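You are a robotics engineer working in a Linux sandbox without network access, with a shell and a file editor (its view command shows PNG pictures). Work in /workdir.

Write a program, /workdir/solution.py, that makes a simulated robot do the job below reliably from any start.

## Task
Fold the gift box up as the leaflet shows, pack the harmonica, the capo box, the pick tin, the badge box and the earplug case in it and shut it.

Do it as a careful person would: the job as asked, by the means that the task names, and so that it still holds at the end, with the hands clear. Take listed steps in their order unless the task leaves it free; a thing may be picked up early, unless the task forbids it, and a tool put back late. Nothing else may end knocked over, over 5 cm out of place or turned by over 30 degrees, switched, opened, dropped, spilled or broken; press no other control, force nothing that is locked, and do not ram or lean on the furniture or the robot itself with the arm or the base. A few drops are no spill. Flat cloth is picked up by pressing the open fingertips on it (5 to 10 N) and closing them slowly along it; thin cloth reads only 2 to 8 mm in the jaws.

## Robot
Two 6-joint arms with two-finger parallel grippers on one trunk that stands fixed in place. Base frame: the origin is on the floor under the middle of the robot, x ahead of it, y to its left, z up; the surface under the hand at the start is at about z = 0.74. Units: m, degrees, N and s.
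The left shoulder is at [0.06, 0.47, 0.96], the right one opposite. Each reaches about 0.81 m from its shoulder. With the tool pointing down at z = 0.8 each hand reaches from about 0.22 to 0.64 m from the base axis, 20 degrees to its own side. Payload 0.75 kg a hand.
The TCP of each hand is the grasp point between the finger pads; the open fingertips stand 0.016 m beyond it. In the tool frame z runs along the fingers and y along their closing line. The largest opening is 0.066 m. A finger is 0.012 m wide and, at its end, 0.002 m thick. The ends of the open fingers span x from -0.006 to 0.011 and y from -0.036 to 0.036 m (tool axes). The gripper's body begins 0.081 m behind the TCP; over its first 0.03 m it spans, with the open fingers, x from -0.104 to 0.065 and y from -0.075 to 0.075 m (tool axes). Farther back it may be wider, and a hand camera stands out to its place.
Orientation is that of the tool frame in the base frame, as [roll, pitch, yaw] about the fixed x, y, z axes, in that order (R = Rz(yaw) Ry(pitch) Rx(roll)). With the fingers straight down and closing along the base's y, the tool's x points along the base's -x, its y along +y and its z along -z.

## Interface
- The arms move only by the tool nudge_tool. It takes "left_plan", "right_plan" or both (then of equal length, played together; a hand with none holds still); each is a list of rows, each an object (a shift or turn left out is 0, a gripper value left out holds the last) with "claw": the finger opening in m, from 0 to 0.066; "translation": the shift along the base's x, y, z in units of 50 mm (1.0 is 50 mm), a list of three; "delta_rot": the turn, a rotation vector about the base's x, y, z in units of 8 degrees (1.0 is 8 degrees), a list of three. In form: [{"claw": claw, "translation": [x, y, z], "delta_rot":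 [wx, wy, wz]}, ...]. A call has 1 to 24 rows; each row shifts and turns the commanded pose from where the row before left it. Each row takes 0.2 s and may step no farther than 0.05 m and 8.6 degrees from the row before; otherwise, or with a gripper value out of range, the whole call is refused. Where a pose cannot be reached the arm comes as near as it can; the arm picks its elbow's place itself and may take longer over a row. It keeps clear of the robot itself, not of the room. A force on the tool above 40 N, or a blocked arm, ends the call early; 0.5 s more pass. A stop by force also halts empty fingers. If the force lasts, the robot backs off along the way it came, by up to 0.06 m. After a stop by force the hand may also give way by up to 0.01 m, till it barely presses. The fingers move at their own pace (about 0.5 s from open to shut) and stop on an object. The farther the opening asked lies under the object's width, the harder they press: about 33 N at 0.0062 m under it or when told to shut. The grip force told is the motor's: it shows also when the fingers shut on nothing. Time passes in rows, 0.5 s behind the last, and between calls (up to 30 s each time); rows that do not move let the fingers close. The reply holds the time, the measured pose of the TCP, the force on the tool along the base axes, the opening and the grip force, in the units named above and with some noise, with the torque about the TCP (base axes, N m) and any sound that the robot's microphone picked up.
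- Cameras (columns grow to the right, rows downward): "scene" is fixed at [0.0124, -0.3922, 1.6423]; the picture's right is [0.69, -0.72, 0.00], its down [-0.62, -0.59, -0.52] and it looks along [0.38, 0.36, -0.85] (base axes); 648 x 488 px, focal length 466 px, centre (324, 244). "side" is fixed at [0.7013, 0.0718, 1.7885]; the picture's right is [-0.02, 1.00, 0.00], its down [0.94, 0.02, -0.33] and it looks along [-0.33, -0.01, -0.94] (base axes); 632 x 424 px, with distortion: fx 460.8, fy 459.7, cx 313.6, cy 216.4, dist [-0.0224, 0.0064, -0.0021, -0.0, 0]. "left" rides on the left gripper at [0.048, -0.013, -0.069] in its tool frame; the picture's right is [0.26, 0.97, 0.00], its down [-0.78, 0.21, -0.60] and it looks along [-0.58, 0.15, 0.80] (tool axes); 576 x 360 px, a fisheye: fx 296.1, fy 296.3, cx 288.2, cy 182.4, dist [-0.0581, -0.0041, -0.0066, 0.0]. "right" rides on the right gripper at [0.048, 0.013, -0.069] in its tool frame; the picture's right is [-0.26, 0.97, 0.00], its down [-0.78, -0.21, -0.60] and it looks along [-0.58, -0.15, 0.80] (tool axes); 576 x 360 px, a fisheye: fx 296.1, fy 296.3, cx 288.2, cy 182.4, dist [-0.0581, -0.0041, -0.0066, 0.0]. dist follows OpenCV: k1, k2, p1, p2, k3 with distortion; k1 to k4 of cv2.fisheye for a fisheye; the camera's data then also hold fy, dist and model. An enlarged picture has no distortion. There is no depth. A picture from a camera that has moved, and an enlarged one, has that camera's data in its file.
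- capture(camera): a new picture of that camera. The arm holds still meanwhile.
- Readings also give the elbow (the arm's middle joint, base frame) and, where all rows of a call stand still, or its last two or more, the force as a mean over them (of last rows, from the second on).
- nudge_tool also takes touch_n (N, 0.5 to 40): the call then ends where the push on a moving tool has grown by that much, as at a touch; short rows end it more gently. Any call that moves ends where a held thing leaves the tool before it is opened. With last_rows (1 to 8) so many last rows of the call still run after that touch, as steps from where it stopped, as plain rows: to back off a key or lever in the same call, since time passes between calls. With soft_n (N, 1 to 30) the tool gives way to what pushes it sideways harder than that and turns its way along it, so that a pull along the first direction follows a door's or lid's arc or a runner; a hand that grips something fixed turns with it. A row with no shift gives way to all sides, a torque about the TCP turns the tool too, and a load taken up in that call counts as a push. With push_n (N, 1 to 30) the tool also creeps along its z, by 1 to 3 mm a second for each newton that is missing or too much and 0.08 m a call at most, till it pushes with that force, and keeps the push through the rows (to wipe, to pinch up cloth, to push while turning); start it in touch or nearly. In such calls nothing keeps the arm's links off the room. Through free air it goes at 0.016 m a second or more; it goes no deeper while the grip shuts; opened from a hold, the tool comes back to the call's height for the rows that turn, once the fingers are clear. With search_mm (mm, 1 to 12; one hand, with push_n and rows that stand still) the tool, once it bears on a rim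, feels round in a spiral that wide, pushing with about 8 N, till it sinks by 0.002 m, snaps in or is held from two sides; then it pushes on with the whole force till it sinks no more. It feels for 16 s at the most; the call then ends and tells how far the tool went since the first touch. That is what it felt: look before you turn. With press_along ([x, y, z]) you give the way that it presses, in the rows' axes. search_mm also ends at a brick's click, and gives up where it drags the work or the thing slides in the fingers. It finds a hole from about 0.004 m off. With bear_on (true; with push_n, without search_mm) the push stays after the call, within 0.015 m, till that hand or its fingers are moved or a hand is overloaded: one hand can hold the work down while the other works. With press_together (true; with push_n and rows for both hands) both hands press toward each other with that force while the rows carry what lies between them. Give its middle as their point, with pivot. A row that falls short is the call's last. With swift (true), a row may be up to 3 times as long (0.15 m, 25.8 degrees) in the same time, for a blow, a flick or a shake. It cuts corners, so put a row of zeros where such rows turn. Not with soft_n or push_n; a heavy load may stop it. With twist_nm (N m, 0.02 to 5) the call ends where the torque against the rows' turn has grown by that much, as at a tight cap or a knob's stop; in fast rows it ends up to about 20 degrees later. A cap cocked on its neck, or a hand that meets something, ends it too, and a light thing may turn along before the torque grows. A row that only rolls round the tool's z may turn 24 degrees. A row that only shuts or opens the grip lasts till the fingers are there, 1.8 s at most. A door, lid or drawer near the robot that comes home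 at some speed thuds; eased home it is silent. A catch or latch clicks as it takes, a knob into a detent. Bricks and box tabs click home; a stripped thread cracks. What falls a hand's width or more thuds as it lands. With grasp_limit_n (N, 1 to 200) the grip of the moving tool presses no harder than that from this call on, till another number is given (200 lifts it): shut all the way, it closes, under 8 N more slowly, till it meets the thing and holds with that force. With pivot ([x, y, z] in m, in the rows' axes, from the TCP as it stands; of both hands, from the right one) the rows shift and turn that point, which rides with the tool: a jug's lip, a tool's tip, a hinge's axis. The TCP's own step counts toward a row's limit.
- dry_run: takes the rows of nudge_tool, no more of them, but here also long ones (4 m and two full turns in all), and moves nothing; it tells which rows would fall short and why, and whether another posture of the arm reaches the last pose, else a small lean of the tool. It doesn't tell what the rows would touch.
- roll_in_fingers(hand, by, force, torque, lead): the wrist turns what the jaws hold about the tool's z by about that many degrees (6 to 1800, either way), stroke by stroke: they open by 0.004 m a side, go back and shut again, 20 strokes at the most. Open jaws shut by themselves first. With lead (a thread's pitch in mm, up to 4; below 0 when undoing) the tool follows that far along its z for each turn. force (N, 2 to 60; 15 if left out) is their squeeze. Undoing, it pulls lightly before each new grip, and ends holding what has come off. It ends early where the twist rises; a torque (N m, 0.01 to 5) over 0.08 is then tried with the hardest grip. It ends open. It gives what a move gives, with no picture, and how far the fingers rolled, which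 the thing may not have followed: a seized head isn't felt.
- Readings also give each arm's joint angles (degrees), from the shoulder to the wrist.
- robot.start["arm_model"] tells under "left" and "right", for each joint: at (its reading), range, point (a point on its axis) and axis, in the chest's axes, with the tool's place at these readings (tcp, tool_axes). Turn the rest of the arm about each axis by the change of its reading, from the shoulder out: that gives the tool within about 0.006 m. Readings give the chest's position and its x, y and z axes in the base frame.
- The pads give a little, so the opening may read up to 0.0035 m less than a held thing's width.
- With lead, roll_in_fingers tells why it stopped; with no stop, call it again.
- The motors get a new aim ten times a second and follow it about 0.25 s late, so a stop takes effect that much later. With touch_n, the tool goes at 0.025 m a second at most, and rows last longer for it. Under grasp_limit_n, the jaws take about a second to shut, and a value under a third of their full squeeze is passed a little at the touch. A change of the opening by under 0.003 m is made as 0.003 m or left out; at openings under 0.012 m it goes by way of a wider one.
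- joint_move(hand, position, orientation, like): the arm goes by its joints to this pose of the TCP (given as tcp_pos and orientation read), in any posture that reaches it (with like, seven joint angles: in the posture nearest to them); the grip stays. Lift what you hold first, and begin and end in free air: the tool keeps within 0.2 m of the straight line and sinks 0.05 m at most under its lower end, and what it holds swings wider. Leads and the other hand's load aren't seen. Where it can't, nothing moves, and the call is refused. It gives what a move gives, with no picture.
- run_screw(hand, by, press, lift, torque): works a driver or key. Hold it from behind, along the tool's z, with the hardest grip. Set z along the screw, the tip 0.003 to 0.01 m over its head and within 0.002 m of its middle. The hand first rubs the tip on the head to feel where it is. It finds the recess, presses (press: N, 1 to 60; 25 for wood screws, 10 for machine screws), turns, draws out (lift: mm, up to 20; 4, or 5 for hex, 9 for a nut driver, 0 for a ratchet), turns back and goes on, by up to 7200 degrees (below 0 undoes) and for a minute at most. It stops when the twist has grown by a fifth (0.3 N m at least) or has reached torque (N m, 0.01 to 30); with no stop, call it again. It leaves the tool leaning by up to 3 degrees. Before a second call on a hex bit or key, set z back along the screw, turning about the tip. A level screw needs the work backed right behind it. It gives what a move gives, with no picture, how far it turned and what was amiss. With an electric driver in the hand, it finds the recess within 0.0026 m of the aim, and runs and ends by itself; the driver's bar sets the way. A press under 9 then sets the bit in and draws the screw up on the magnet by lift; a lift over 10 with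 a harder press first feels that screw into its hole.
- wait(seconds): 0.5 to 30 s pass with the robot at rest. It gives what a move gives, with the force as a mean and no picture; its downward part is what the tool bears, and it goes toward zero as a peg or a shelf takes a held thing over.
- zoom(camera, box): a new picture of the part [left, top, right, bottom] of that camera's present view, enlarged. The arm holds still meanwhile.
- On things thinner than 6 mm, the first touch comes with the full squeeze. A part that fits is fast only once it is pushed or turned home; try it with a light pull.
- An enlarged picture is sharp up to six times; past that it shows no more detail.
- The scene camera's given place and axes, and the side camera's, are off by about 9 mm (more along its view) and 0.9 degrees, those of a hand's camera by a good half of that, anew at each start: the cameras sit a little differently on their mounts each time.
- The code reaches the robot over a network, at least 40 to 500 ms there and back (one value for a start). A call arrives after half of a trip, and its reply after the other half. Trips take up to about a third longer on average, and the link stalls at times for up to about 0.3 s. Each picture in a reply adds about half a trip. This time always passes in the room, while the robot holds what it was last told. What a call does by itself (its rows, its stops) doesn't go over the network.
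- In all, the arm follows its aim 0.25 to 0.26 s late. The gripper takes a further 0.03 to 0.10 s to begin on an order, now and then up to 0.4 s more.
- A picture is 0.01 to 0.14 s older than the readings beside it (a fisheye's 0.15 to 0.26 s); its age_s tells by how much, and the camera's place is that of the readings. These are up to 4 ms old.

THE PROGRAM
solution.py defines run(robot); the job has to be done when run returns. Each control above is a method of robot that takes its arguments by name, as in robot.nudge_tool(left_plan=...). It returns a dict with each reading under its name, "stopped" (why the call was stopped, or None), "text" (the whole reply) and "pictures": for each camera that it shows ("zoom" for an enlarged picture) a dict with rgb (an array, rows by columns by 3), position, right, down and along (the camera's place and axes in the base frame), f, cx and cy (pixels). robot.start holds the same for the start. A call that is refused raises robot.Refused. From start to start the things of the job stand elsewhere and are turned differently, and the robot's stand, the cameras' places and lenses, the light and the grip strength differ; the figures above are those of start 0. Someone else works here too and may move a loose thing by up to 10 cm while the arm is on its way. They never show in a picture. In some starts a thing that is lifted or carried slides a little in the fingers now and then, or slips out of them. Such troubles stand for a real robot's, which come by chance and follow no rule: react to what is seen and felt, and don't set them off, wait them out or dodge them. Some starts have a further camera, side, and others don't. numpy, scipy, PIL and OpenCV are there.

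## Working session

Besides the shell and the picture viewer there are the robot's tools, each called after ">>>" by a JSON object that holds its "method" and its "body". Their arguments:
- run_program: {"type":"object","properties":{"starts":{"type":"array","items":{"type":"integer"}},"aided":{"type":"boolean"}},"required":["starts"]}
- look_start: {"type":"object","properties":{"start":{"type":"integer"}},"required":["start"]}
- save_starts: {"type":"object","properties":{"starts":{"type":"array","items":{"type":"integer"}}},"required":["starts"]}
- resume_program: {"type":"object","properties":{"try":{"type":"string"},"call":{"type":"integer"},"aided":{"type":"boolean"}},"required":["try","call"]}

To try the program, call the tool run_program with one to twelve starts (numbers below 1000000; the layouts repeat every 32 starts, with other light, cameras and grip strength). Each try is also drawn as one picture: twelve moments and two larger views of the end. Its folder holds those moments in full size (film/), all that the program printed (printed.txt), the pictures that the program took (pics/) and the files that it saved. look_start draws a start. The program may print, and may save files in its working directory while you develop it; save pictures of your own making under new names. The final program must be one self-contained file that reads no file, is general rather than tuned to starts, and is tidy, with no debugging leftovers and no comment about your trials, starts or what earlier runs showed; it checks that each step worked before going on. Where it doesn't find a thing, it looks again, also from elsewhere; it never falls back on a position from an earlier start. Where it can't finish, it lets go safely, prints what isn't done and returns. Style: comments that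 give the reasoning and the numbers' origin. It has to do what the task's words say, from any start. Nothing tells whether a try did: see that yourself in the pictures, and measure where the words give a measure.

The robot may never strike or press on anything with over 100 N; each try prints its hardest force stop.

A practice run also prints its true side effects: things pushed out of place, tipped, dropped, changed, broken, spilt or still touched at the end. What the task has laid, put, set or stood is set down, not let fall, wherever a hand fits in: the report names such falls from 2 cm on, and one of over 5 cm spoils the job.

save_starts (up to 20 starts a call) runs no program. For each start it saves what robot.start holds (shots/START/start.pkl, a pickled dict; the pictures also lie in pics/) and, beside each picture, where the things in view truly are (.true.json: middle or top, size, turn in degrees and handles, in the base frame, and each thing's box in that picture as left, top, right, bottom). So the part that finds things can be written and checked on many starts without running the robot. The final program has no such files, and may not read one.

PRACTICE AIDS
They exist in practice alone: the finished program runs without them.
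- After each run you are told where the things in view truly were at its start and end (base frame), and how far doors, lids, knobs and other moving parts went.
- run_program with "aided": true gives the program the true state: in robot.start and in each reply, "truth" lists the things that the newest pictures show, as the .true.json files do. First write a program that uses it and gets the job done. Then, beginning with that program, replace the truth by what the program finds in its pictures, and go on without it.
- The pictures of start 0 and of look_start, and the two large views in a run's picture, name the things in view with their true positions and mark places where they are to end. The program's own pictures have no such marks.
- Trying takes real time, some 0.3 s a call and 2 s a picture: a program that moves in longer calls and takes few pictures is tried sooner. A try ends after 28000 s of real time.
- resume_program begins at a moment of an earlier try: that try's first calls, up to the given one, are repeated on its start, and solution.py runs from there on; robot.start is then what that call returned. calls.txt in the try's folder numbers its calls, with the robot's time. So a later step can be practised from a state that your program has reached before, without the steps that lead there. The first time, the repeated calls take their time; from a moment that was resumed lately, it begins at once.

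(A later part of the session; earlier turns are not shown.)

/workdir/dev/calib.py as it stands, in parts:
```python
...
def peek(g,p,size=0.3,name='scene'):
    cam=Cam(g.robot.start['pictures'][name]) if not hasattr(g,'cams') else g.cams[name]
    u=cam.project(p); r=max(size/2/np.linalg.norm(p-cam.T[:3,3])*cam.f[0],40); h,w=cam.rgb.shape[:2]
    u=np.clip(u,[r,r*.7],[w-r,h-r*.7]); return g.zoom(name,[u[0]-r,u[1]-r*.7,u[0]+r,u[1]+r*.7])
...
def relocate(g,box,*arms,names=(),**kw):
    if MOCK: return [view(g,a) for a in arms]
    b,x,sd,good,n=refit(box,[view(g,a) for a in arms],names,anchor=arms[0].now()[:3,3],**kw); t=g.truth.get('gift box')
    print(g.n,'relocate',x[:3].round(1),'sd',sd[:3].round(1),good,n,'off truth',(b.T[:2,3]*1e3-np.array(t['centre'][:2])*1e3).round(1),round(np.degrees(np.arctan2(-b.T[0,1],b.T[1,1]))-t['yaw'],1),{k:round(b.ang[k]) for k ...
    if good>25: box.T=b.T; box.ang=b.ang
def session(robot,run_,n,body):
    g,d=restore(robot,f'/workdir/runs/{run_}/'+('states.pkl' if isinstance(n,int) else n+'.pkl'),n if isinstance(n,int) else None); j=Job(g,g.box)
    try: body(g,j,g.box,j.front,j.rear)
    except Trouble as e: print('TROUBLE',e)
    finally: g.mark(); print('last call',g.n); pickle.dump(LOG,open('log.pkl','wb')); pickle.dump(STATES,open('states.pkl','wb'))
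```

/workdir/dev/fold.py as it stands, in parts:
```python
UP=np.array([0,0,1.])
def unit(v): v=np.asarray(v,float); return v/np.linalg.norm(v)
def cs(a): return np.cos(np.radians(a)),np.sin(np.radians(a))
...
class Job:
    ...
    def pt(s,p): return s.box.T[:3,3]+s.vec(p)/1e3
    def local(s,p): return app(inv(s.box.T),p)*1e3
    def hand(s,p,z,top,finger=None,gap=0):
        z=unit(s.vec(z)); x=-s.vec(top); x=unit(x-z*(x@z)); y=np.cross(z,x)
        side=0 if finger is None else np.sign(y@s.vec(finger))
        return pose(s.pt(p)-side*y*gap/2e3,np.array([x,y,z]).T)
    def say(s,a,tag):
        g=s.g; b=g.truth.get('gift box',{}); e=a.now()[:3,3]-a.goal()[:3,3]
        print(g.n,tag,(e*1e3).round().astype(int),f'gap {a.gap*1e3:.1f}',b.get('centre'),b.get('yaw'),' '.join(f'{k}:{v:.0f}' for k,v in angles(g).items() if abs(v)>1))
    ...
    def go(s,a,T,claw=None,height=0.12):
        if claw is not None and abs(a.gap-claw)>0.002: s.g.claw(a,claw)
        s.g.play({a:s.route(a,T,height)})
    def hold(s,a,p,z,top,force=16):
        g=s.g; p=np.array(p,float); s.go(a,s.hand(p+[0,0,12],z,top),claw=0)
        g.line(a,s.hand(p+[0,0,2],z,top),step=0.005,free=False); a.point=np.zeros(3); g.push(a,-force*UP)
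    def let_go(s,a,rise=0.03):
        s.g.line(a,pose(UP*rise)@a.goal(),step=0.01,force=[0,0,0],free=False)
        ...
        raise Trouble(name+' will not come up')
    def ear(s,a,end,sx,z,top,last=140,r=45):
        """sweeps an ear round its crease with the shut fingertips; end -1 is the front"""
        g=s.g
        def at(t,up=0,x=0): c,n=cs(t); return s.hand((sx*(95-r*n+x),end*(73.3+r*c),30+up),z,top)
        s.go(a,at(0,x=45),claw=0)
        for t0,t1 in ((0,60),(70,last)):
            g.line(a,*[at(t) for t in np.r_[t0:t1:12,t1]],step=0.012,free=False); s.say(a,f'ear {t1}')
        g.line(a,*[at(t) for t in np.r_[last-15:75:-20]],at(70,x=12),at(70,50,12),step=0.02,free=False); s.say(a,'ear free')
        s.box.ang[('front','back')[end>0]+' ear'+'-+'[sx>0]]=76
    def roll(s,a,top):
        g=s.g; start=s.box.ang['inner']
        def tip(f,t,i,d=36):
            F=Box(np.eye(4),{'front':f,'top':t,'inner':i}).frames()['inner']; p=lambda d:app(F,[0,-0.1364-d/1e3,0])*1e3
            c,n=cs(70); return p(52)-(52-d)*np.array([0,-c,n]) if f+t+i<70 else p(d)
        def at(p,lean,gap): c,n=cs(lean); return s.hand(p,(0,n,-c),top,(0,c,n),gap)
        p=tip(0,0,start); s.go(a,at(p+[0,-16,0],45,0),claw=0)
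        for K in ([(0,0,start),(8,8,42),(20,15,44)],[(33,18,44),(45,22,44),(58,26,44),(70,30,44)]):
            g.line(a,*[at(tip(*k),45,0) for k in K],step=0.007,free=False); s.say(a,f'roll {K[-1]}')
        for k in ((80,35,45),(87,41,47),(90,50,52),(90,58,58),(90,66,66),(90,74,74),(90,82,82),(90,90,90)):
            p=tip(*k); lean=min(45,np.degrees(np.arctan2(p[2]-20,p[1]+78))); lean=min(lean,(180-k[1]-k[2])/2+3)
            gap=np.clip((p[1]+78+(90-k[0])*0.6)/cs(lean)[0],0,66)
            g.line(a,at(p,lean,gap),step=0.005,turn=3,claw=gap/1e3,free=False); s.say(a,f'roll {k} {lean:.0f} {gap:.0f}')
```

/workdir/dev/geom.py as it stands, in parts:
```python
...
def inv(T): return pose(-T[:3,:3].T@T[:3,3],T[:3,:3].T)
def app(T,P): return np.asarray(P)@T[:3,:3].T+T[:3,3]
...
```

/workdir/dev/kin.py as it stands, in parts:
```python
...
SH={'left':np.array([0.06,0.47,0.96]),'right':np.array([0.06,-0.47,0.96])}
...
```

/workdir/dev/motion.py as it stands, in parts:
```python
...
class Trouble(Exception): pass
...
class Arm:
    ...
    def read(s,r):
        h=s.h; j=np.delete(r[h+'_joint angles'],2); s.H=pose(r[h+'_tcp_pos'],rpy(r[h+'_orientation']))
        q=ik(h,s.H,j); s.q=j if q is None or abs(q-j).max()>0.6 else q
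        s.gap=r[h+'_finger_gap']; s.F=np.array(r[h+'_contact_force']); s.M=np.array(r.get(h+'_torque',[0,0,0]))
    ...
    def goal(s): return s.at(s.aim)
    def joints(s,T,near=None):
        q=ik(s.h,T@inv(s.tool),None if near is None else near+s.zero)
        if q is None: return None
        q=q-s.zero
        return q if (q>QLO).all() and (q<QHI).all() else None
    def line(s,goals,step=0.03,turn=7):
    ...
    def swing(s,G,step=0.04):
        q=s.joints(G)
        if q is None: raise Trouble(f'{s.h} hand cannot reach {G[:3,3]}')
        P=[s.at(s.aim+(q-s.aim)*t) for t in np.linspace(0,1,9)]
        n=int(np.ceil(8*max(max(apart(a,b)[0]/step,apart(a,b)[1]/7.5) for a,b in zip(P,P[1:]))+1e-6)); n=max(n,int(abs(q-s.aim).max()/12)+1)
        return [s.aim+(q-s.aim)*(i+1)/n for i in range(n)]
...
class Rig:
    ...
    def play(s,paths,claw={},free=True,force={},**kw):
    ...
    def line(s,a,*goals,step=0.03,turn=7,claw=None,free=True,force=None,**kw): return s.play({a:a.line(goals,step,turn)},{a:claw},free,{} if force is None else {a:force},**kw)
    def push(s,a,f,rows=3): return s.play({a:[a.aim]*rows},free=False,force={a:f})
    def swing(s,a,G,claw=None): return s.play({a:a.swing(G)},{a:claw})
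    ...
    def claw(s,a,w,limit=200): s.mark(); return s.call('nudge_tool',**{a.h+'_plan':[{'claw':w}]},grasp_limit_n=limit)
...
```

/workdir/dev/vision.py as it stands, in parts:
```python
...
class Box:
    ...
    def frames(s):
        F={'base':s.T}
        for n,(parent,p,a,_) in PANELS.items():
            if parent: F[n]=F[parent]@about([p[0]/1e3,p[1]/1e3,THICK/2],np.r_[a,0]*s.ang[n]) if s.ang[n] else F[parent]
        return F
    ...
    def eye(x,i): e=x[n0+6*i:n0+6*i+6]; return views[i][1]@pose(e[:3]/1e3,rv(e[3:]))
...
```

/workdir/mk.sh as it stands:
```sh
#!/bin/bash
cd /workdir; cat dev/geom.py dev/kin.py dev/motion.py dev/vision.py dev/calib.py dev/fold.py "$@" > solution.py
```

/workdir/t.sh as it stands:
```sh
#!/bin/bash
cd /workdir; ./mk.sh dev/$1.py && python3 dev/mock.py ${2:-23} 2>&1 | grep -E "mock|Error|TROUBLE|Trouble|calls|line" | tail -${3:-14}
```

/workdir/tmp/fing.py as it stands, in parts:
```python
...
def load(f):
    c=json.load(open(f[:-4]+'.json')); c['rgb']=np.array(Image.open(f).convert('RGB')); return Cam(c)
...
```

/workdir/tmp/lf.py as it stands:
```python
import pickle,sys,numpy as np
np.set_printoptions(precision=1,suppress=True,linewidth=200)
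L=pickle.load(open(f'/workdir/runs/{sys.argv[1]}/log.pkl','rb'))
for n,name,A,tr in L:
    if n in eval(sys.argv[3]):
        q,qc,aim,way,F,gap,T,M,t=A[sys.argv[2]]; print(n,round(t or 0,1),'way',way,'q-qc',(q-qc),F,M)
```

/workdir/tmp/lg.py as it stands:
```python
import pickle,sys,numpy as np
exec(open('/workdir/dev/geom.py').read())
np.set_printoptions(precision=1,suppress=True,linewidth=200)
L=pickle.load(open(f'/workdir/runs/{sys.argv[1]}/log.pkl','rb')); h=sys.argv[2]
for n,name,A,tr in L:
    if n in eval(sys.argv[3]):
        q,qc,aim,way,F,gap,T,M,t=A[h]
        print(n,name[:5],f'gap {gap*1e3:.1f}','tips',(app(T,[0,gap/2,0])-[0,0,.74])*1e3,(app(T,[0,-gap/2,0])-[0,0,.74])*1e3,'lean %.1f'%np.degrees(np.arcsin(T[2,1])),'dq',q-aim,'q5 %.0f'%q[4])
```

>>> {"method": "resume_program", "body": {"try": "008_start23", "call": 46, "aided": true}}

```text
start 23: the program ran to its end; ended at 283 s after 99 calls; force stops 1, the hardest at 40 N; side effects: gift box left front ear is still touched; picture: runs/034_start23/film.png
truly, at the start (base frame, m): gift box middle [0.388, -0.06, 0.741], turned -4.0 degrees; harmonica middle [0.428, -0.369, 0.75], turned -20.0 degrees; gift box inside top [0.388, -0.059, 0.743], turned -4.0 degrees; capo box middle [0.598, -0.346, 0.75], turned 98.0 degrees; pick tin middle [0.325, -0.477, 0.749], turned 149.0 degrees; badge box middle [0.291, 0.298, 0.749], turned 172.0 degrees; earplug case middle [0.473, 0.441, 0.75], turned -24.0 degrees; gift box inner wall middle [0.375, -0.222, 0.741], turned to -0.0 degrees (shut 90.0, open 0.0); gift box wall top middle [0.378, -0.193, 0.741], turned to -0.0 degrees (shut 90.0, open 0.0); gift box front wall middle [0.38, -0.163, 0.741], turned to -0.0 degrees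 (shut 90.0, open 0.0); gift box right front ear middle [0.503, -0.172, 0.741], turned to -0.0 degrees (shut 90.0, open 0.0); gift box left front ear middle [0.257, -0.153, 0.741], turned to -0.0 degrees (shut 90.0, open 0.0); gift box left back ear middle [0.273, 0.051, 0.741], turned to 0.0 degrees (shut 90.0, open 0.0); gift box left lid wing middle [0.291, 0.152, 0.741], turned to 0.0 degrees (shut 90.0, open 0.0); gift box left side middle [0.265, -0.051, 0.741], turned to 0.0 degrees (shut 90.0, open 0.0); gift box back wall middle [0.395, 0.043, 0.741], turned to -0.0 degrees (shut 90.0, open 0.0)
truly, at the end (base frame, m): gift box middle [0.429, -0.038, 0.742], turned 1.0 degrees; harmonica middle [0.428, -0.369, 0.75], turned -20.0 degrees; gift box inside top [0.429, -0.037, 0.743], turned 1.0 degrees; capo box middle [0.598, -0.346, 0.75], turned 98.0 degrees; pick tin middle [0.325, -0.477, 0.749], turned 149.0 degrees; badge box middle [0.291, 0.298, 0.749], turned 172.0 degrees; earplug case middle [0.473, 0.441, 0.75], turned -24.0 degrees; gift box left front ear middle [0.337, -0.141, 0.769], turned to 15.7 degrees (shut 90.0, open 0.0); gift box back wall middle [0.428, 0.065, 0.742], turned to -0.0 degrees (shut 90.0, open 0.0); gift box left side middle [0.328, -0.04, 0.768], turned to 79.9 degrees (shut 90.0, open 0.0); gift box left back ear middle [0.326, 0.063, 0.768], turned to -0.5 degrees (shut 90.0, open 0.0); gift box wall top middle [0.431, -0.171, 0.742], turned to 0.4 degrees (shut 90.0, open 0.0); gift box inner wall middle [0.431, -0.199, 0.75], turned to 18.9 degrees (shut 90.0, open 0.0); gift box front wall middle [0.43, -0.142, 0.742], turned to 0.2 degrees (shut 90.0, open 0.0); gift box right side middle [0.536, -0.037, 0.766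], turned to 67.4 degrees (shut 90.0, open 0.0); gift box right back ear middle [0.534, 0.065, 0.766], turned to 0.1 degrees (shut 90.0, open 0.0)
truly, parts that move: gift box inner wall turns from 90 (shut) to 0 (open) degrees: -0 at the start, -0 to 45 on the way, 18.9 at the end; gift box wall top turns from 90 (shut) to 0 (open) degrees: -0 at the start, -2.5 to 10.4 on the way, 0.4 at the end; gift box front wall turns from 90 (shut) to 0 (open) degrees: -0 at the start, -0.7 to 0.3 on the way, 0.2 at the end; gift box right front ear turns from 90 (shut) to 0 (open) degrees: -0 at the start, -0.1 to 0.2 on the way, -0.1 at the end; gift box left front ear turns from 90 (shut) to 0 (open) degrees: -0 at the start, -0 to 15.7 on the way, 15.7 at the end; gift box left back ear turns from 90 (shut) to 0 (open) degrees: 0 at the start, -0.5 to 0 on the way, -0.5 at the end; gift box left lid wing turns from 90 (shut) to 0 (open) degrees: 0 at the start, 0 to 0 on the way, 0 at the end; gift box left side turns from 90 (shut) to 0 (open) degrees: 0 at the start, 0 to 125.3 on the way, 79.9 at the end
49 relocate [0.2 1.4 0. ] sd [0.8 1.1 0.3] 162 164 off truth [ 1.8 -1.8] -0.3 {}
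52 down -2.2 [2 4 2] gap 66.0 [0.388, -0.06, 0.741] -4.0 
55 pinch 60.8 60.8 lean [-3  2  0] gap 50.8 [0.387, -0.061, 0.741] -4.0 -side:32
61 pinch 52.4 52.4 lean [-1  1  2] gap 49.0 [0.392, -0.061, 0.741] -4.0 -side:58
67 pinch 43.8 43.6 lean [0 2 2] gap 40.6 [0.393, -0.061, 0.741] -4.0 -side:78
73 pinch 32.0 13.6 lean [-2  4  3] gap 16.0 [0.392, -0.06, 0.742] -5.0 -side:112
76 clamp [2 3 2] gap 4.2 [0.394, -0.061, 0.742] -5.0 -side:125
79 raised [ 1  0 -1] gap 27.2 [0.401, -0.063, 0.742] -4.0 -side:68
82 relocate [12.9 -5.   0.6] sd [1.  0.8 0.3] 215 218 off truth [ 1.8 -3.9] 0.4 {'side-': 69}
85 relocate [-1.2 -1.2 -0.1] sd [1.  1.4 0.3] 135 135 off truth [ 0.7 -5.3] 0.3 {'side-': 69}
88 down -1.6 [2 1 0] gap 66.0 [0.401, -0.063, 0.742] -4.0 -side:68
91 pinch 57.6 57.6 lean [ 0  2 -2] gap 45.2 [0.402, -0.063, 0.742] -4.0 -side:68 +side:11
97 pinch 53.2 52.8 lean [2 1 1] gap 48.8 [0.399, -0.062, 0.741] -5.0 -side:68 +side:58
103 pinch 43.8 36.4 lean [-1 -1 -4] gap 20.2 [0.402, -0.064, 0.741] -5.0 -side:67 +side:108
108 pinch 21.0 2.0 lean [7 1 1] gap 2.0 [0.411, -0.062, 0.741] -4.0 -side:67 +side:88
110 clamp [ 4 -2  2] gap 3.4 [0.402, -0.065, 0.741] -5.0 -side:67 +side:128
113 raised [ 2 -1 -3] gap 27.2 [0.39, -0.065, 0.742] -5.0 -side:67 +side:68
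116 relocate [-8.8 -0.7 -1.8] sd [1.1 0.7 0.3] 209 211 off truth [ 2.8 -3.9] -0.5 {'side-': 68, 'side+': 68}
119 relocate [-0.3  0.8  0.1] sd [1.2 0.8 0.3] 65 65 off truth [ 2.1 -3. ] -0.4 {}
122 down -1.9 [ 0 -1  0] gap 65.4 [0.39, -0.065, 0.742] -5.0 -side:67 +side:68
125 pinch 53.2 53.2 lean [ 0 -2  2] gap 52.2 [0.39, -0.065, 0.742] -5.0 inner wall:23 wall top:10 -side:67 +side:68
131 pinch 48.2 48.0 lean [ 1 -1  2] gap 47.8 [0.394, -0.061, 0.742] -5.0 inner wall:45 wall top:4 -side:67 +side:68
135 raised [2 0 1] gap 66.0 [0.393, -0.065, 0.742] -5.0 inner wall:19 -side:67 +side:68
138 relocate [ 3.7 -0.9 -0.1] sd [1.2 0.8 0.2] 234 235 off truth [ 2.6 -3.8] -0.4 {'side-': 68, 'side+': 68, 'inner': 21}
145 !! ['stopped in row 9 (right hand): the force on the tool passed its limit at 40 N (the readings are from after the']
TROUBLE stopped in row 9 (right hand): the force on the tool passed its limit at 40 N (the readings are from after the stop); the commanded pose is now the measured one
last call 145
```

View /workdir/runs/034_start23/film.png

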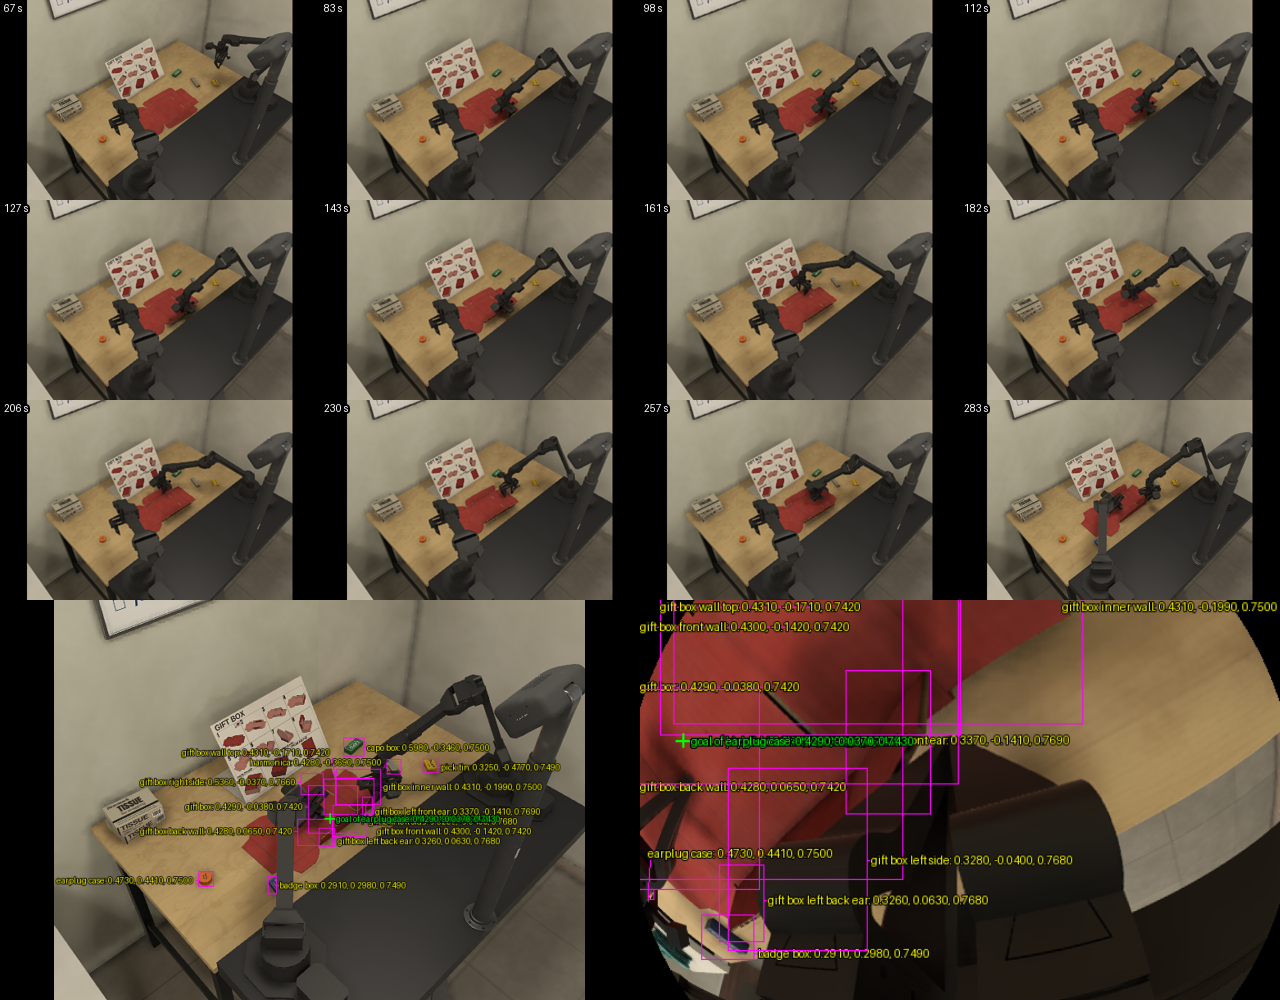

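```bash
cd /workdir && python3 tmp/lg.py 034_start23 right "range(136,147)"; python3 tmp/lg.py 034_start23 left "range(136,147)"; python3 tmp/lf.py 034_start23 left "range(136,147)";python3 tmp/lf.py 034_start23 right "range(136,147)"; python3 - <<'E'
import pickle
L=pickle.load(open('/workdir/runs/034_start23/log.pkl','rb'))
for n,name,A,tr in L:
    if n>137 and tr: print(n,[(t['centre'],t['yaw']) for t in tr if t['name']=='gift box'],[(t['name'][9:],t['now']) for t in tr if 'now' in t and abs(t['now'])>1])
E
```

```text
136 nudge gap 66.0 tips [ 345.9 -213.4  131.8] [ 411.6 -219.7  131.9] lean -0.2 dq [ 0.1 -0.1 -0.4 -0.1  0.4  0.2] q5 67
137 wait gap 66.0 tips [ 346.  -213.3  132. ] [ 411.8 -219.4  132.3] lean -0.3 dq [ 0.1 -0.1 -0.4 -0.2  0.4  0.1] q5 67
138 captu gap 66.0 tips [ 346.  -213.3  132. ] [ 411.8 -219.4  132.3] lean -0.3 dq [ 0.1 -0.1 -0.4 -0.2  0.4  0.1] q5 67
139 nudge gap 66.0 tips [ 346.2 -213.1  132.4] [ 411.9 -219.2  132.8] lean -0.3 dq [ 0.1 -0.2 -0.4 -0.2  0.3  0.1] q5 67
140 nudge gap 66.0 tips [ 346.3 -212.5  133.5] [ 412.  -218.5  134. ] lean -0.4 dq [ 0.2 -0.3 -0.5 -0.2  0.4  0.1] q5 67
141 nudge gap 66.0 tips [ 346.3 -212.5  133.7] [ 412.  -218.5  134.2] lean -0.4 dq [ 0.2 -0.3 -0.5 -0.2  0.4  0.1] q5 67
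142 nudge gap 66.0 tips [ 346.4 -212.4  134. ] [ 412.2 -218.4  134.6] lean -0.6 dq [ 0.2 -0.4 -0.5 -0.3  0.4  0.2] q5 67
143 nudge gap 0.0 tips [ 379.4 -215.3  134.4] [ 379.4 -215.3  134.4] lean -0.5 dq [ 0.2 -0.4 -0.4 -0.2  0.3 -0.3] q5 67
144 nudge gap 0.0 tips [ 243.7 -173.5   26.4] [ 243.7 -173.5   26.4] lean -5.4 dq [ 0.2  0.4  0.2 -0.2 -0.6  0.4] q5 30
145 nudge gap 0.0 tips [ 327.5 -169.2   28.8] [ 327.5 -169.2   28.8] lean -4.0 dq [-0.6 -0.5  1.  -0.2  1.   0.4] q5 39
136 nudge gap 66.0 tips [275.1 432.2 241.7] [254.7 369.4 242. ] lean -0.2 dq [ 0.2 -1.1  1.  -0.5  0.1  0. ] q5 78
137 wait gap 66.0 tips [275.1 432.2 241.7] [254.7 369.4 242. ] lean -0.2 dq [ 0.2 -1.1  1.  -0.5  0.1  0. ] q5 78
138 captu gap 66.0 tips [275.1 432.2 241.7] [254.7 369.4 242. ] lean -0.2 dq [ 0.2 -1.1  1.  -0.5  0.1  0. ] q5 78
139 nudge gap 0.0 tips [264.8 400.4 242. ] [264.8 400.4 242. ] lean -0.1 dq [ 0.5 -1.1  0.9 -0.6  0.1  0.2] q5 78
140 nudge gap 0.0 tips [401.7 -16.4  14.2] [401.7 -16.4  14.2] lean -34.8 dq [ 0.1  0.1 -1.  -1.   0.7  0.8] q5 40
141 nudge gap 0.0 tips [403.7 -19.4   6.6] [403.7 -19.4   6.6] lean -35.8 dq [ 0.1 -0.  -0.8  0.5 -0.2 -0.4] q5 38
142 nudge gap 0.0 tips [402.5 -17.8   2.9] [402.5 -17.8   2.9] lean -35.7 dq [ 0.1  0.2 -0.3  0.9 -0.5 -0.5] q5 38
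143 nudge gap 0.0 tips [402.5 -17.7   2.9] [402.5 -17.7   2.9] lean -35.6 dq [ 0.1  0.2 -0.4  0.7 -0.5 -0.3] q5 38
144 nudge gap 0.0 tips [402.4 -17.6   2.9] [402.4 -17.6   2.9] lean -35.6 dq [ 0.1  0.1 -0.3  0.8 -0.5 -0.3] q5 38
145 nudge gap 0.0 tips [413.8  -8.9   4. ] [413.8  -8.9   4. ] lean -35.2 dq [-1.2 -0.1 -0.4 -0.1 -0.3 -0.1] q5 38
136 267.0 way [-1. -1.  1. -1.  1. -1.] q-qc [ 0.5  0.8  0.6 -0.4 -0.2  0.5] [ 0.2 -0.3  0.6] [-0.  0.  0.]
137 268.1 way [-1. -1.  1. -1.  1. -1.] q-qc [ 0.5  0.8  0.6 -0.4 -0.2  0.5] [-0.7 -1.2  0.5] [-0. -0.  0.]
138 0 way [-1. -1.  1. -1.  1. -1.] q-qc [ 0.5  0.8  0.6 -0.4 -0.2  0.5] [-0.7 -1.2  0.5] [-0. -0.  0.]
139 269.5 way [-1. -1.  1. -1.  1. -1.] q-qc [ 0.7  0.8  0.5 -0.5 -0.2  0.6] [-1.   1.2 -0.5] [-0.1  0.  -0. ]
140 273.3 way [ 1.  1. -1.  1. -1. -1.] q-qc [ 0.1  1.1 -0.1 -1.5  0.8  1.3] [-12.5  13.9   6.2] [ 0.1  0.3 -0.3]
141 274.3 way [ 1.  1. -1.  1. -1. -1.] q-qc [ 0.2  1.1 -0.9 -1.   0.6  0.9] [ 3.7 -4.8  4.8] [ 0.1  0.3 -0.3]
142 275.5 way [ 1.  1. -1.  1. -1. -1.] q-qc [ 0.2 -0.7 -1.5  0.5  0.1  0.8] [ 2.3 -3.5 15.2] [-0.3  0.4 -0.1]
143 276.8 way [ 1.  1. -1.  1. -1. -1.] q-qc [ 0.2 -0.7 -1.6  0.3  0.1  1. ] [ 1.7 -2.8 14.7] [-0.3  0.2  0.1]
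144 280.5 way [ 1.  1. -1.  1. -1. -1.] q-qc [ 0.2 -0.8 -1.5  0.3  0.1  1. ] [ 1.  -2.9 14.7] [-0.3  0.1  0.1]
145 283.4 way [ 1.  1. -1.  1. -1. -1.] q-qc [-1.1 -0.9 -1.6 -0.6  0.3  1.2] [-1.1  0.1  0.3] [-0.1 -0.1  0.1]
136 267.0 way [ 1. -1. -1. -1.  1. -1.] q-qc [-0.1  2.4  0.5 -0.2 -0.1  0.4] [-0.2 -0.4 -6.8] [ 0.2 -0.1 -0.1]
137 268.1 way [ 1. -1. -1. -1.  1. -1.] q-qc [-0.   2.4  0.5 -0.3 -0.1  0.4] [ 4.1  2.9 -6.5] [ 0.1 -0.  -0. ]
138 0 way [ 1. -1. -1. -1.  1. -1.] q-qc [-0.   2.4  0.5 -0.3 -0.1  0.4] [ 4.1  2.9 -6.5] [ 0.1 -0.  -0. ]
139 269.5 way [ 1. -1. -1. -1.  1. -1.] q-qc [-0.   2.3  0.5 -0.3 -0.2  0.4] [ 5.3  2.7 -6.5] [ 0.1 -0.1 -0. ]
140 273.3 way [ 1. -1. -1. -1.  1. -1.] q-qc [ 0.1  2.2  0.4 -0.3 -0.1  0.3] [ 4.8  2.6 -5.4] [ 0.1 -0.  -0.1]
141 274.3 way [ 1. -1. -1. -1.  1. -1.] q-qc [ 0.1  2.2  0.4 -0.3 -0.1  0.3] [ 4.6  2.9 -5.2] [ 0.1 -0.1 -0. ]
142 275.5 way [ 1. -1. -1. -1.  1. -1.] q-qc [ 0.1  2.1  0.4 -0.4 -0.1  0.4] [ 4.8  3.9 -4.7] [ 0.1  0.  -0. ]
143 276.8 way [ 1. -1. -1. -1.  1. -1.] q-qc [ 0.1  2.1  0.4 -0.3 -0.2 -0. ] [ 6.5  6.1 -3.7] [-0.2  0.1  0. ]
144 280.5 way [ 1.  1.  1.  1. -1. -1.] q-qc [ 0.1  0.5 -0.1 -0.6 -0.3  0.6] [2.7 2.7 6.4] [-0.3  0.2  0.1]
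145 283.4 way [-0.9  1.  -1.  -1.   1.   0.4] q-qc [-0.5 -0.2  1.7 -0.4  0.6  0.3] [ 0.8  0.4 -0.2] [-0.  -0.1  0. ]
138 [([0.393, -0.065, 0.742], -5.0)] [('inner wall', 18.9), ('left side', 66.6), ('right side', 67.5)]
139 [([0.393, -0.065, 0.742], -5.0)] [('inner wall', 18.9), ('left side', 66.6), ('right side', 67.5)]
140 [([0.393, -0.065, 0.742], -5.0)] [('right side', 67.5), ('left side', 66.6), ('inner wall', 18.9)]
141 [([0.393, -0.065, 0.742], -5.0)] [('right side', 67.5), ('left side', 66.6), ('inner wall', 18.9)]
142 [([0.393, -0.064, 0.741], -5.0)] [('right side', 67.5), ('left side', 66.6), ('inner wall', 18.9)]
143 [([0.393, -0.064, 0.741], -5.0)] [('right side', 67.5), ('left side', 66.6), ('inner wall', 18.9)]
144 [([0.393, -0.064, 0.741], -5.0)] [('right side', 67.5), ('left side', 66.6)]
145 [([0.429, -0.038, 0.742], 1.0)] [('left front ear', 15.6), ('left side', 80.0), ('inner wall', 18.9), ('right side', 67.4)]
```

```bash
cd /workdir && python3 - <<'E'
import re
s=open('dev/fold.py').read()
i=s.index('    def ear('); k=s.index('    def roll(')
new='''    def toward(s,a,p,lean):
        """the tool's z, leaning back toward the arm's shoulder, in the box's axes"""
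        d=p-s.local(SH[a.h]); d[2]=0; c,n=cs(lean); return unit(d)*n-UP*c
    def ear(s,a,end,sx,last=140,r=48,lean=12):
        """grips an ear low down and swings it round its crease; end -1 is the front"""
        g=s.g; side='side'+'-+'[sx>0]; name=('front','back')[end>0]+' ear'+'-+'[sx>0]
        def at(t,S=86,up=0):
            F=Box(np.eye(4),{side:S,name:t}).frames()[name]; p=app(F,np.array([sx*117,end*(73.3+r),1.5])/1e3)*1e3; n=F[:3,2]
            z=s.toward(a,p,lean); return s.hand(p+UP*up,z-n*(z@n),-sx*end*F[:3,1])
        s.go(a,at(0),claw=0.066); g.claw(a,0.003 if MOCK else 0); s.say(a,'ear gripped')
        for t0,t1 in ((10,60),(70,100),(110,last)):
            g.line(a,*[at(t) for t in np.r_[t0:t1:10,t1]],step=0.012,free=False); s.say(a,f'ear {t1}')
        g.line(a,*[at(t,S) for t,S in zip(np.linspace(last,78,6),np.linspace(86,76,6))],step=0.02,free=False); s.say(a,'ear back')
        g.claw(a,0.03); s.let_go(a,0.06); s.say(a,'ear free')
        s.box.ang[name]=76
'''
open('dev/fold.py','w').write(s[:i]+new+s[k:])
E
cat > dev/e15.py <<'E'
def body(g,j,box,F,B):
    j.hold(B,(0,100,0),(0,-0.6,-1),(1,0,0),20)
    j.ear(F,-1,-1); j.ear(F,-1,1)
    peek(g,j.pt((0,-60,20)),0.4)
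def run(robot): session(robot,'034_start23',138,body)
E
./t.sh e15
```

```text
calls 23 time 43.80000000000001
```

>>> {"method": "resume_program", "body": {"try": "034_start23", "call": 138, "aided": true}}

```text
start 23: the program ran to its end; ended at 316 s after 23 calls; force stops 0; side effects: gift box back is still touched; picture: runs/035_start23/film.png
truly, at the start (base frame, m): gift box middle [0.388, -0.06, 0.741], turned -4.0 degrees; harmonica middle [0.428, -0.369, 0.75], turned -20.0 degrees; gift box inside top [0.388, -0.059, 0.743], turned -4.0 degrees; capo box middle [0.598, -0.346, 0.75], turned 98.0 degrees; pick tin middle [0.325, -0.477, 0.749], turned 149.0 degrees; badge box middle [0.291, 0.298, 0.749], turned 172.0 degrees; earplug case middle [0.473, 0.441, 0.75], turned -24.0 degrees; gift box inner wall middle [0.375, -0.222, 0.741], turned to -0.0 degrees (shut 90.0, open 0.0); gift box wall top middle [0.378, -0.193, 0.741], turned to -0.0 degrees (shut 90.0, open 0.0); gift box front wall middle [0.38, -0.163, 0.741], turned to -0.0 degrees (shut 90.0, open 0.0); gift box right front ear middle [0.503, -0.172, 0.741], turned to -0.0 degrees (shut 90.0, open 0.0); gift box left front ear middle [0.257, -0.153, 0.741], turned to -0.0 degrees (shut 90.0, open 0.0); gift box left back ear middle [0.273, 0.051, 0.741], turned to 0.0 degrees (shut 90.0, open 0.0); gift box left lid wing middle [0.291, 0.152, 0.741], turned to 0.0 degrees (shut 90.0, open 0.0); gift box left side middle [0.265, -0.051, 0.741], turned to 0.0 degrees (shut 90.0, open 0.0); gift box back wall middle [0.395, 0.043, 0.741], turned to -0.0 degrees (shut 90.0, open 0.0)
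truly, at the end (base frame, m): gift box middle [0.393, -0.069, 0.742], turned -4.0 degrees; harmonica middle [0.428, -0.369, 0.75], turned -20.0 degrees; gift box inside top [0.393, -0.067, 0.743], turned -4.0 degrees; capo box middle [0.598, -0.346, 0.75], turned 98.0 degrees; pick tin middle [0.325, -0.477, 0.749], turned 149.0 degrees; badge box middle [0.291, 0.298, 0.749], turned 172.0 degrees; earplug case middle [0.473, 0.441, 0.75], turned -24.0 degrees; gift box back wall middle [0.4, 0.034, 0.741], turned to -0.0 degrees (shut 90.0, open 0.0); gift box right front ear middle [0.467, -0.157, 0.777], turned to 71.7 degrees (shut 90.0, open 0.0); gift box right back ear middle [0.506, 0.026, 0.766], turned to 0.1 degrees (shut 90.0, open 0.0); gift box lid middle [0.408, 0.132, 0.741], turned to 0.0 degrees (shut 90.0, open 0.0); gift box left back ear middle [0.294, 0.042, 0.766], turned to 0.1 degrees (shut 90.0, open 0.0); gift box front wall middle [0.385, -0.172, 0.742], turned to -0.0 degrees (shut 90.0, open 0.0); gift box right side middle [0.499, -0.076, 0.766], turned to 67.9 degrees (shut 90.0, open 0.0); gift box wall top middle [0.383, -0.201, 0.742], turned to 0.1 degrees (shut 90.0, open 0.0); gift box inner wall middle [0.381, -0.229, 0.75], turned to 18.9 degrees (shut 90.0, open 0.0)
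truly, parts that move: gift box inner wall turns from 90 (shut) to 0 (open) degrees: -0 at the start, -0 to 45 on the way, 18.9 at the end; gift box wall top turns from 90 (shut) to 0 (open) degrees: -0 at the start, -2.5 to 10.4 on the way, 0.1 at the end; gift box front wall turns from 90 (shut) to 0 (open) degrees: -0 at the start, -0.7 to 0.3 on the way, -0 at the end; gift box right front ear turns from 90 (shut) to 0 (open) degrees: -0 at the start, -0.1 to 140 on the way, 71.7 at the end; gift box left front ear turns from 90 (shut) to 0 (open) degrees: -0 at the start, -0.4 to 137.2 on the way, 70.1 at the end; gift box left back ear turns from 90 (shut) to 0 (open) degrees: 0 at the start, 0 to 0.1 on the way, 0.1 at the end; gift box left lid wing turns from 90 (shut) to 0 (open) degrees: 0 at the start, 0 to 0.1 on the way, 0.1 at the end; gift box left side turns from 90 (shut) to 0 (open) degrees: 0 at the start, 0 to 125.3 on the way, 68.1 at the end
145 ear gripped [-1 -1 -5] gap 1.8 [0.393, -0.065, 0.742] -5.0 inner wall:19 -side:86
146 ear 60 [0 0 0] gap 2.0 [0.393, -0.065, 0.742] -5.0 inner wall:19 -front ear:60 -side:81
147 ear 100 [1 2 1] gap 2.0 [0.393, -0.065, 0.741] -5.0 inner wall:19 -front ear:100 -side:78
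148 ear 140 [2 1 0] gap 2.8 [0.394, -0.066, 0.741] -4.0 -front ear:137 -side:77 +side:68
149 ear back [ 5 -2  0] gap 2.0 [0.393, -0.066, 0.744] -5.0 inner wall:19 -front ear:76 -side:77 back wall:2
151 ear free [ 2 -1  0] gap 30.0 [0.393, -0.066, 0.742] -5.0 inner wall:19 -front ear:70 -side:68
154 ear gripped [0 0 0] gap 1.8 [0.393, -0.066, 0.741] -5.0 inner wall:19 +side:86
155 ear 60 [0 1 1] gap 2.0 [0.393, -0.066, 0.742] -5.0 inner wall:19 +front ear:60 +side:88
156 ear 100 [3 0 3] gap 2.0 [0.393, -0.066, 0.741] -5.0 inner wall:19 +front ear:100 +side:83
157 ear 140 [2 0 2] gap 2.2 [0.393, -0.066, 0.741] -5.0 inner wall:19 +front ear:140 +side:82
158 ear back [-4  0 -6] gap 2.4 [0.393, -0.069, 0.742] -4.0 inner wall:19 +front ear:80 +side:87
160 ear free [ 4 -2  0] gap 30.2 [0.393, -0.069, 0.742] -4.0 inner wall:19 +front ear:72 +side:68
last call 161
```

```bash
cd /workdir && cat > dev/e16.py <<'E'
def body(g,j,box,F,B):
    j.roll(F,(1,0,0)); peek(g,j.pt((0,-60,20)),0.4)
def run(robot): session(robot,'035_start23',161,body)
E
./t.sh e16
```

```text
calls 13 time 20.000000000000004
```

>>> {"method": "resume_program", "body": {"try": "035_start23", "call": 161, "aided": true}}

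```text
start 23: the program ran to its end; ended at 339 s after 13 calls; force stops 0; side effects: gift box front is still touched; gift box inner is still touched; gift box back is still touched; picture: runs/036_start23/film.png
truly, at the start (base frame, m): gift box middle [0.388, -0.06, 0.741], turned -4.0 degrees; harmonica middle [0.428, -0.369, 0.75], turned -20.0 degrees; gift box inside top [0.388, -0.059, 0.743], turned -4.0 degrees; capo box middle [0.598, -0.346, 0.75], turned 98.0 degrees; pick tin middle [0.325, -0.477, 0.749], turned 149.0 degrees; badge box middle [0.291, 0.298, 0.749], turned 172.0 degrees; earplug case middle [0.473, 0.441, 0.75], turned -24.0 degrees; gift box inner wall middle [0.375, -0.222, 0.741], turned to -0.0 degrees (shut 90.0, open 0.0); gift box wall top middle [0.378, -0.193, 0.741], turned to -0.0 degrees (shut 90.0, open 0.0); gift box front wall middle [0.38, -0.163, 0.741], turned to -0.0 degrees (shut 90.0, open 0.0); gift box right front ear middle [0.503, -0.172, 0.741], turned to -0.0 degrees (shut 90.0, open 0.0); gift box left front ear middle [0.257, -0.153, 0.741], turned to -0.0 degrees (shut 90.0, open 0.0); gift box left back ear middle [0.273, 0.051, 0.741], turned to 0.0 degrees (shut 90.0, open 0.0); gift box left lid wing middle [0.291, 0.152, 0.741], turned to 0.0 degrees (shut 90.0, open 0.0); gift box left side middle [0.265, -0.051, 0.741], turned to 0.0 degrees (shut 90.0, open 0.0); gift box back wall middle [0.395, 0.043, 0.741], turned to -0.0 degrees (shut 90.0, open 0.0)
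truly, at the end (base frame, m): gift box middle [0.393, -0.068, 0.741], turned -4.0 degrees; harmonica middle [0.428, -0.365, 0.75], turned -24.0 degrees; gift box inside top [0.393, -0.066, 0.743], turned -4.0 degrees; capo box middle [0.598, -0.346, 0.75], turned 98.0 degrees; pick tin middle [0.325, -0.477, 0.749], turned 149.0 degrees; badge box middle [0.291, 0.298, 0.749], turned 172.0 degrees; earplug case middle [0.473, 0.441, 0.75], turned -24.0 degrees; gift box inner wall middle [0.388, -0.137, 0.775], turned to 154.2 degrees (shut 90.0, open 0.0); gift box front wall middle [0.388, -0.143, 0.768], turned to 93.6 degrees (shut 90.0, open 0.0); gift box back wall middle [0.401, 0.035, 0.741], turned to -0.0 degrees (shut 90.0, open 0.0); gift box wall top middle [0.388, -0.14, 0.798], turned to 19.7 degrees (shut 90.0, open 0.0); gift box right front ear middle [0.481, -0.128, 0.775], turned to 132.1 degrees (shut 90.0, open 0.0); gift box left front ear middle [0.298, -0.115, 0.775], turned to 132.2 degrees (shut 90.0, open 0.0); gift box lid middle [0.407, 0.133, 0.741], turned to 0.0 degrees (shut 90.0, open 0.0); gift box right back ear middle [0.51, 0.027, 0.764], turned to 0.4 degrees (shut 90.0, open 0.0); gift box left back ear middle [0.291, 0.042, 0.764], turned to 0.2 degrees (shut 90.0, open 0.0)
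truly, parts that move: gift box inner wall turns from 90 (shut) to 0 (open) degrees: -0 at the start, -0 to 154.2 on the way, 154.2 at the end; gift box wall top turns from 90 (shut) to 0 (open) degrees: -0 at the start, -0 to 24.3 on the way, 19.7 at the end; gift box front wall turns from 90 (shut) to 0 (open) degrees: -0 at the start, -0.1 to 109.6 on the way, 93.6 at the end; gift box right front ear turns from 90 (shut) to 0 (open) degrees: -0 at the start, -0.1 to 167.7 on the way, 132.1 at the end; gift box left front ear turns from 90 (shut) to 0 (open) degrees: -0 at the start, -0.4 to 167.7 on the way, 132.2 at the end; gift box left back ear turns from 90 (shut) to 0 (open) degrees: 0 at the start, 0 to 0.2 on the way, 0.2 at the end; gift box left lid wing turns from 90 (shut) to 0 (open) degrees: 0 at the start, 0 to 0.1 on the way, 0.1 at the end; gift box left side turns from 90 (shut) to 0 (open) degrees: 0 at the start, 0 to 86 on the way, 68.1 at the end
164 roll (20, 15, 44) [ 1 -5 -2] gap 0.0 [0.393, -0.068, 0.745] -4.0 inner wall:41 wall top:12 front wall:18 +front ear:72 -front ear:70 back wall:3
165 roll (70, 30, 44) [ 3 -2  0] gap 0.0 [0.393, -0.068, 0.743] -4.0 inner wall:28 wall top:6 front wall:91 +front ear:96 -front ear:96 back wall:1
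166 roll (80, 35, 45) 45 49 [3 1 5] gap 49.8 [0.393, -0.068, 0.741] -4.0 inner wall:35 wall top:8 front wall:98 +front ear:111 -front ear:111
167 roll (87, 41, 47) 45 57 [3 1 5] gap 57.6 [0.393, -0.068, 0.741] -4.0 inner wall:45 wall top:15 front wall:102 +front ear:127 -front ear:127
168 roll (90, 50, 52) 38 54 [4 3 8] gap 54.4 [0.393, -0.068, 0.741] -4.0 inner wall:50 wall top:20 front wall:106 +front ear:142 -front ear:145
169 roll (90, 58, 58) 30 47 [ 4  6 11] gap 47.6 [0.393, -0.068, 0.741] -4.0 inner wall:55 wall top:23 front wall:110 +front ear:154 -front ear:154
170 roll (90, 66, 66) 22 38 [5 6 9] gap 40.2 [0.393, -0.068, 0.741] -4.0 inner wall:78 wall top:24 front wall:110 +front ear:162 -front ear:162
171 roll (90, 74, 74) 13 29 [5 5 8] gap 29.8 [0.393, -0.068, 0.741] -4.0 inner wall:110 wall top:23 front wall:108 +front ear:168 -front ear:168
172 roll (90, 82, 82) 4 20 [4 0 5] gap 20.8 [0.393, -0.068, 0.741] -4.0 inner wall:135 wall top:20 front wall:97 +front ear:159 -front ear:159
173 roll (90, 90, 90) -9 10 [ 4 -2  3] gap 10.4 [0.393, -0.068, 0.741] -4.0 inner wall:154 wall top:20 front wall:94 +front ear:132 -front ear:132
last call 174
```

```bash
cd /workdir && python3 - <<'E'
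s=open('dev/fold.py').read()
i=s.index('    def toward(')
new='''    def overbend(s,a,name,H,out,top,inset=44,tilt=0,last=13,lean=45,names=()):
        g=s.g; H=np.array(H,float); out=np.array(out,float); top=np.array(top,float); along=np.cross(UP,out)
        def at(lean,gap,z=0,back=0):
            c,n=cs(lean); d=out*n-UP*c; d=d*cs(tilt)[0]+along*cs(tilt)[1]
            y=out*c+UP*n; x=np.cross(y,d); x*=np.sign(x@top)
            return s.hand(H-out*(inset-back)+UP*(2.5+z+5*abs(cs(tilt)[1])+1.9*max(n,0)),d,x,-out,gap)
        def move(l0,l1,g0,g1,n,force):
            a.point=app(inv(at(l1,g1)),s.pt(H-out*inset)); Q=[a.aim]; W=np.linspace(g0,g1,n+1)
            for l,w in zip(np.linspace(l0,l1,n+1)[1:],W[1:]): Q+=[a.joints(at(l,w),Q[-1])]
            if any(q is None for q in Q): raise Trouble('crease out of reach')
            g.play({a:Q[1:]+Q[-1:]},{a:W/1e3},False,{a:-force*UP},grasp_limit_n=200); s.say(a,f'over {l1} {g1} F {a.F.round()}')
        s.go(a,at(5,66,30,12),claw=0.066); relocate(g,s.box,a,names=names)
        g.line(a,at(8,66,8),step=0.008); a.point=app(inv(a.goal()),s.pt(H-out*inset)); g.line(a,at(8,66),step=0.004,free=False); g.push(a,-12*UP)
        move(8,lean,66,66,9,14); move(lean,lean,66,38,7,17); move(lean,lean,38,last,6,21)
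        move(lean,lean-5,last,45,8,8); move(lean-5,8,45,66,6,3); s.let_go(a,0.075); s.say(a,'raised'); s.box.ang[name]=88
'''
open('dev/fold.py','w').write(s[:i]+new+s[i:])
E
cat > dev/e16.py <<'E'
def body(g,j,box,F,B):
    j.overbend(F,'side-',(-96.5,-30,0),(-1,0,0),(0,1,0),names=['side-'])
    g.swing(F,j.hand((20,-100,130),(0,-0.1,-1),(0,1,0)),claw=0.066); relocate(g,box,F,names=['side-'])
    j.overbend(F,'side+',(96.5,-40,0),(1,0,0),(0,1,0),tilt=8,names=['side-','side+'])
    g.swing(F,j.hand((0,-100,130),(0,-0.1,-1),(0,1,0)),claw=0.066); relocate(g,box,F,names=['side-','side+'])
def run(robot): session(robot,'034_start23',138,body)
E
./t.sh e16
```

```text
   ## mock call 147 {'rbar-table': 6}
   ## mock call 148 {'rbar-table': -5, 'rfish-table': 15}
   ## mock call 161 {'rbar-table': 13}
   ## mock call 162 {'rbar-table': 4, 'rbar-side-': 9, 'rbar-front ear-': 10}
   ## mock call 163 {'rbar-table': 5, 'rbar-side-': 10, 'rbar-front ear-': 11}
calls 30 time 39.800000000000004
```

>>> {"method": "resume_program", "body": {"try": "034_start23", "call": 138, "aided": true}}

```text
start 23: the program ran to its end; ended at 283 s after 9 calls; force stops 1, the hardest at 40 N; side effects: gift box left side is still touched; picture: runs/037_start23/film.png
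truly, at the start (base frame, m): gift box middle [0.388, -0.06, 0.741], turned -4.0 degrees; harmonica middle [0.428, -0.369, 0.75], turned -20.0 degrees; gift box inside top [0.388, -0.059, 0.743], turned -4.0 degrees; capo box middle [0.598, -0.346, 0.75], turned 98.0 degrees; pick tin middle [0.325, -0.477, 0.749], turned 149.0 degrees; badge box middle [0.291, 0.298, 0.749], turned 172.0 degrees; earplug case middle [0.473, 0.441, 0.75], turned -24.0 degrees; gift box inner wall middle [0.375, -0.222, 0.741], turned to -0.0 degrees (shut 90.0, open 0.0); gift box wall top middle [0.378, -0.193, 0.741], turned to -0.0 degrees (shut 90.0, open 0.0); gift box front wall middle [0.38, -0.163, 0.741], turned to -0.0 degrees (shut 90.0, open 0.0); gift box right front ear middle [0.503, -0.172, 0.741], turned to -0.0 degrees (shut 90.0, open 0.0); gift box left front ear middle [0.257, -0.153, 0.741], turned to -0.0 degrees (shut 90.0, open 0.0); gift box left back ear middle [0.273, 0.051, 0.741], turned to 0.0 degrees (shut 90.0, open 0.0); gift box left lid wing middle [0.291, 0.152, 0.741], turned to 0.0 degrees (shut 90.0, open 0.0); gift box left side middle [0.265, -0.051, 0.741], turned to 0.0 degrees (shut 90.0, open 0.0); gift box back wall middle [0.395, 0.043, 0.741], turned to -0.0 degrees (shut 90.0, open 0.0)
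truly, at the end (base frame, m): gift box middle [0.406, -0.062, 0.741], turned -3.0 degrees; harmonica middle [0.428, -0.369, 0.75], turned -20.0 degrees; gift box inside top [0.406, -0.06, 0.743], turned -3.0 degrees; capo box middle [0.598, -0.346, 0.75], turned 98.0 degrees; pick tin middle [0.325, -0.477, 0.749], turned 149.0 degrees; badge box middle [0.291, 0.298, 0.749], turned 172.0 degrees; earplug case middle [0.473, 0.441, 0.75], turned -24.0 degrees; gift box left side middle [0.33, -0.057, 0.759], turned to 140.0 degrees (shut 90.0, open 0.0); gift box left front ear middle [0.32, -0.159, 0.763], turned to -11.8 degrees (shut 90.0, open 0.0); gift box front wall middle [0.4, -0.165, 0.742], turned to 0.0 degrees (shut 90.0, open 0.0); gift box left back ear middle [0.332, 0.045, 0.763], turned to -12.0 degrees (shut 90.0, open 0.0); gift box wall top middle [0.398, -0.195, 0.742], turned to 0.1 degrees (shut 90.0, open 0.0); gift box back wall middle [0.413, 0.041, 0.742], turned to 0.0 degrees (shut 90.0, open 0.0); gift box inner wall middle [0.397, -0.223, 0.75], turned to 18.9 degrees (shut 90.0, open 0.0); gift box right side middle [0.513, -0.068, 0.766], turned to 67.2 degrees (shut 90.0, open 0.0); gift box right front ear middle [0.507, -0.17, 0.766], turned to -0.1 degrees (shut 90.0, open 0.0)
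truly, parts that move: gift box inner wall turns from 90 (shut) to 0 (open) degrees: -0 at the start, -0 to 18.9 on the way, 18.9 at the end; gift box wall top turns from 90 (shut) to 0 (open) degrees: -0 at the start, -0 to 0.1 on the way, 0.1 at the end; gift box front wall turns from 90 (shut) to 0 (open) degrees: -0 at the start, -0 to -0 on the way, 0 at the end; gift box right front ear turns from 90 (shut) to 0 (open) degrees: -0 at the start, -0.1 to -0 on the way, -0.1 at the end; gift box left front ear turns from 90 (shut) to 0 (open) degrees: -0 at the start, -12.4 to -0 on the way, -11.8 at the end; gift box left back ear turns from 90 (shut) to 0 (open) degrees: 0 at the start, -12.6 to 0 on the way, -12 at the end; gift box left lid wing turns from 90 (shut) to 0 (open) degrees: 0 at the start, 0 to 0 on the way, 0 at the end; gift box left side turns from 90 (shut) to 0 (open) degrees: 0 at the start, 0 to 140.2 on the way, 140 at the end
141 relocate [-1.8  1.2 -0.1] sd [0.9 2.1 0.3] 84 84 off truth [ 1.4 -2.6] -0.5 {'side-': 71}
145 over 45 66 F [-15. -12.  14.] [3 2 0] gap 64.8 [0.397, -0.064, 0.741] -5.0 inner wall:19 -side:92 +side:68
146 over 45 38 F [-10.  -8.  18.] [0 2 0] gap 35.6 [0.397, -0.064, 0.741] -5.0 inner wall:19 -side:123 +side:68
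147 !! ['stopped in row 7 (right hand): the force on the tool passed its limit at 40 N (the readings are from after the']
TROUBLE stopped in row 7 (right hand): the force on the tool passed its limit at 40 N (the readings are from after the stop); the commanded pose is now the measured one
last call 147
```

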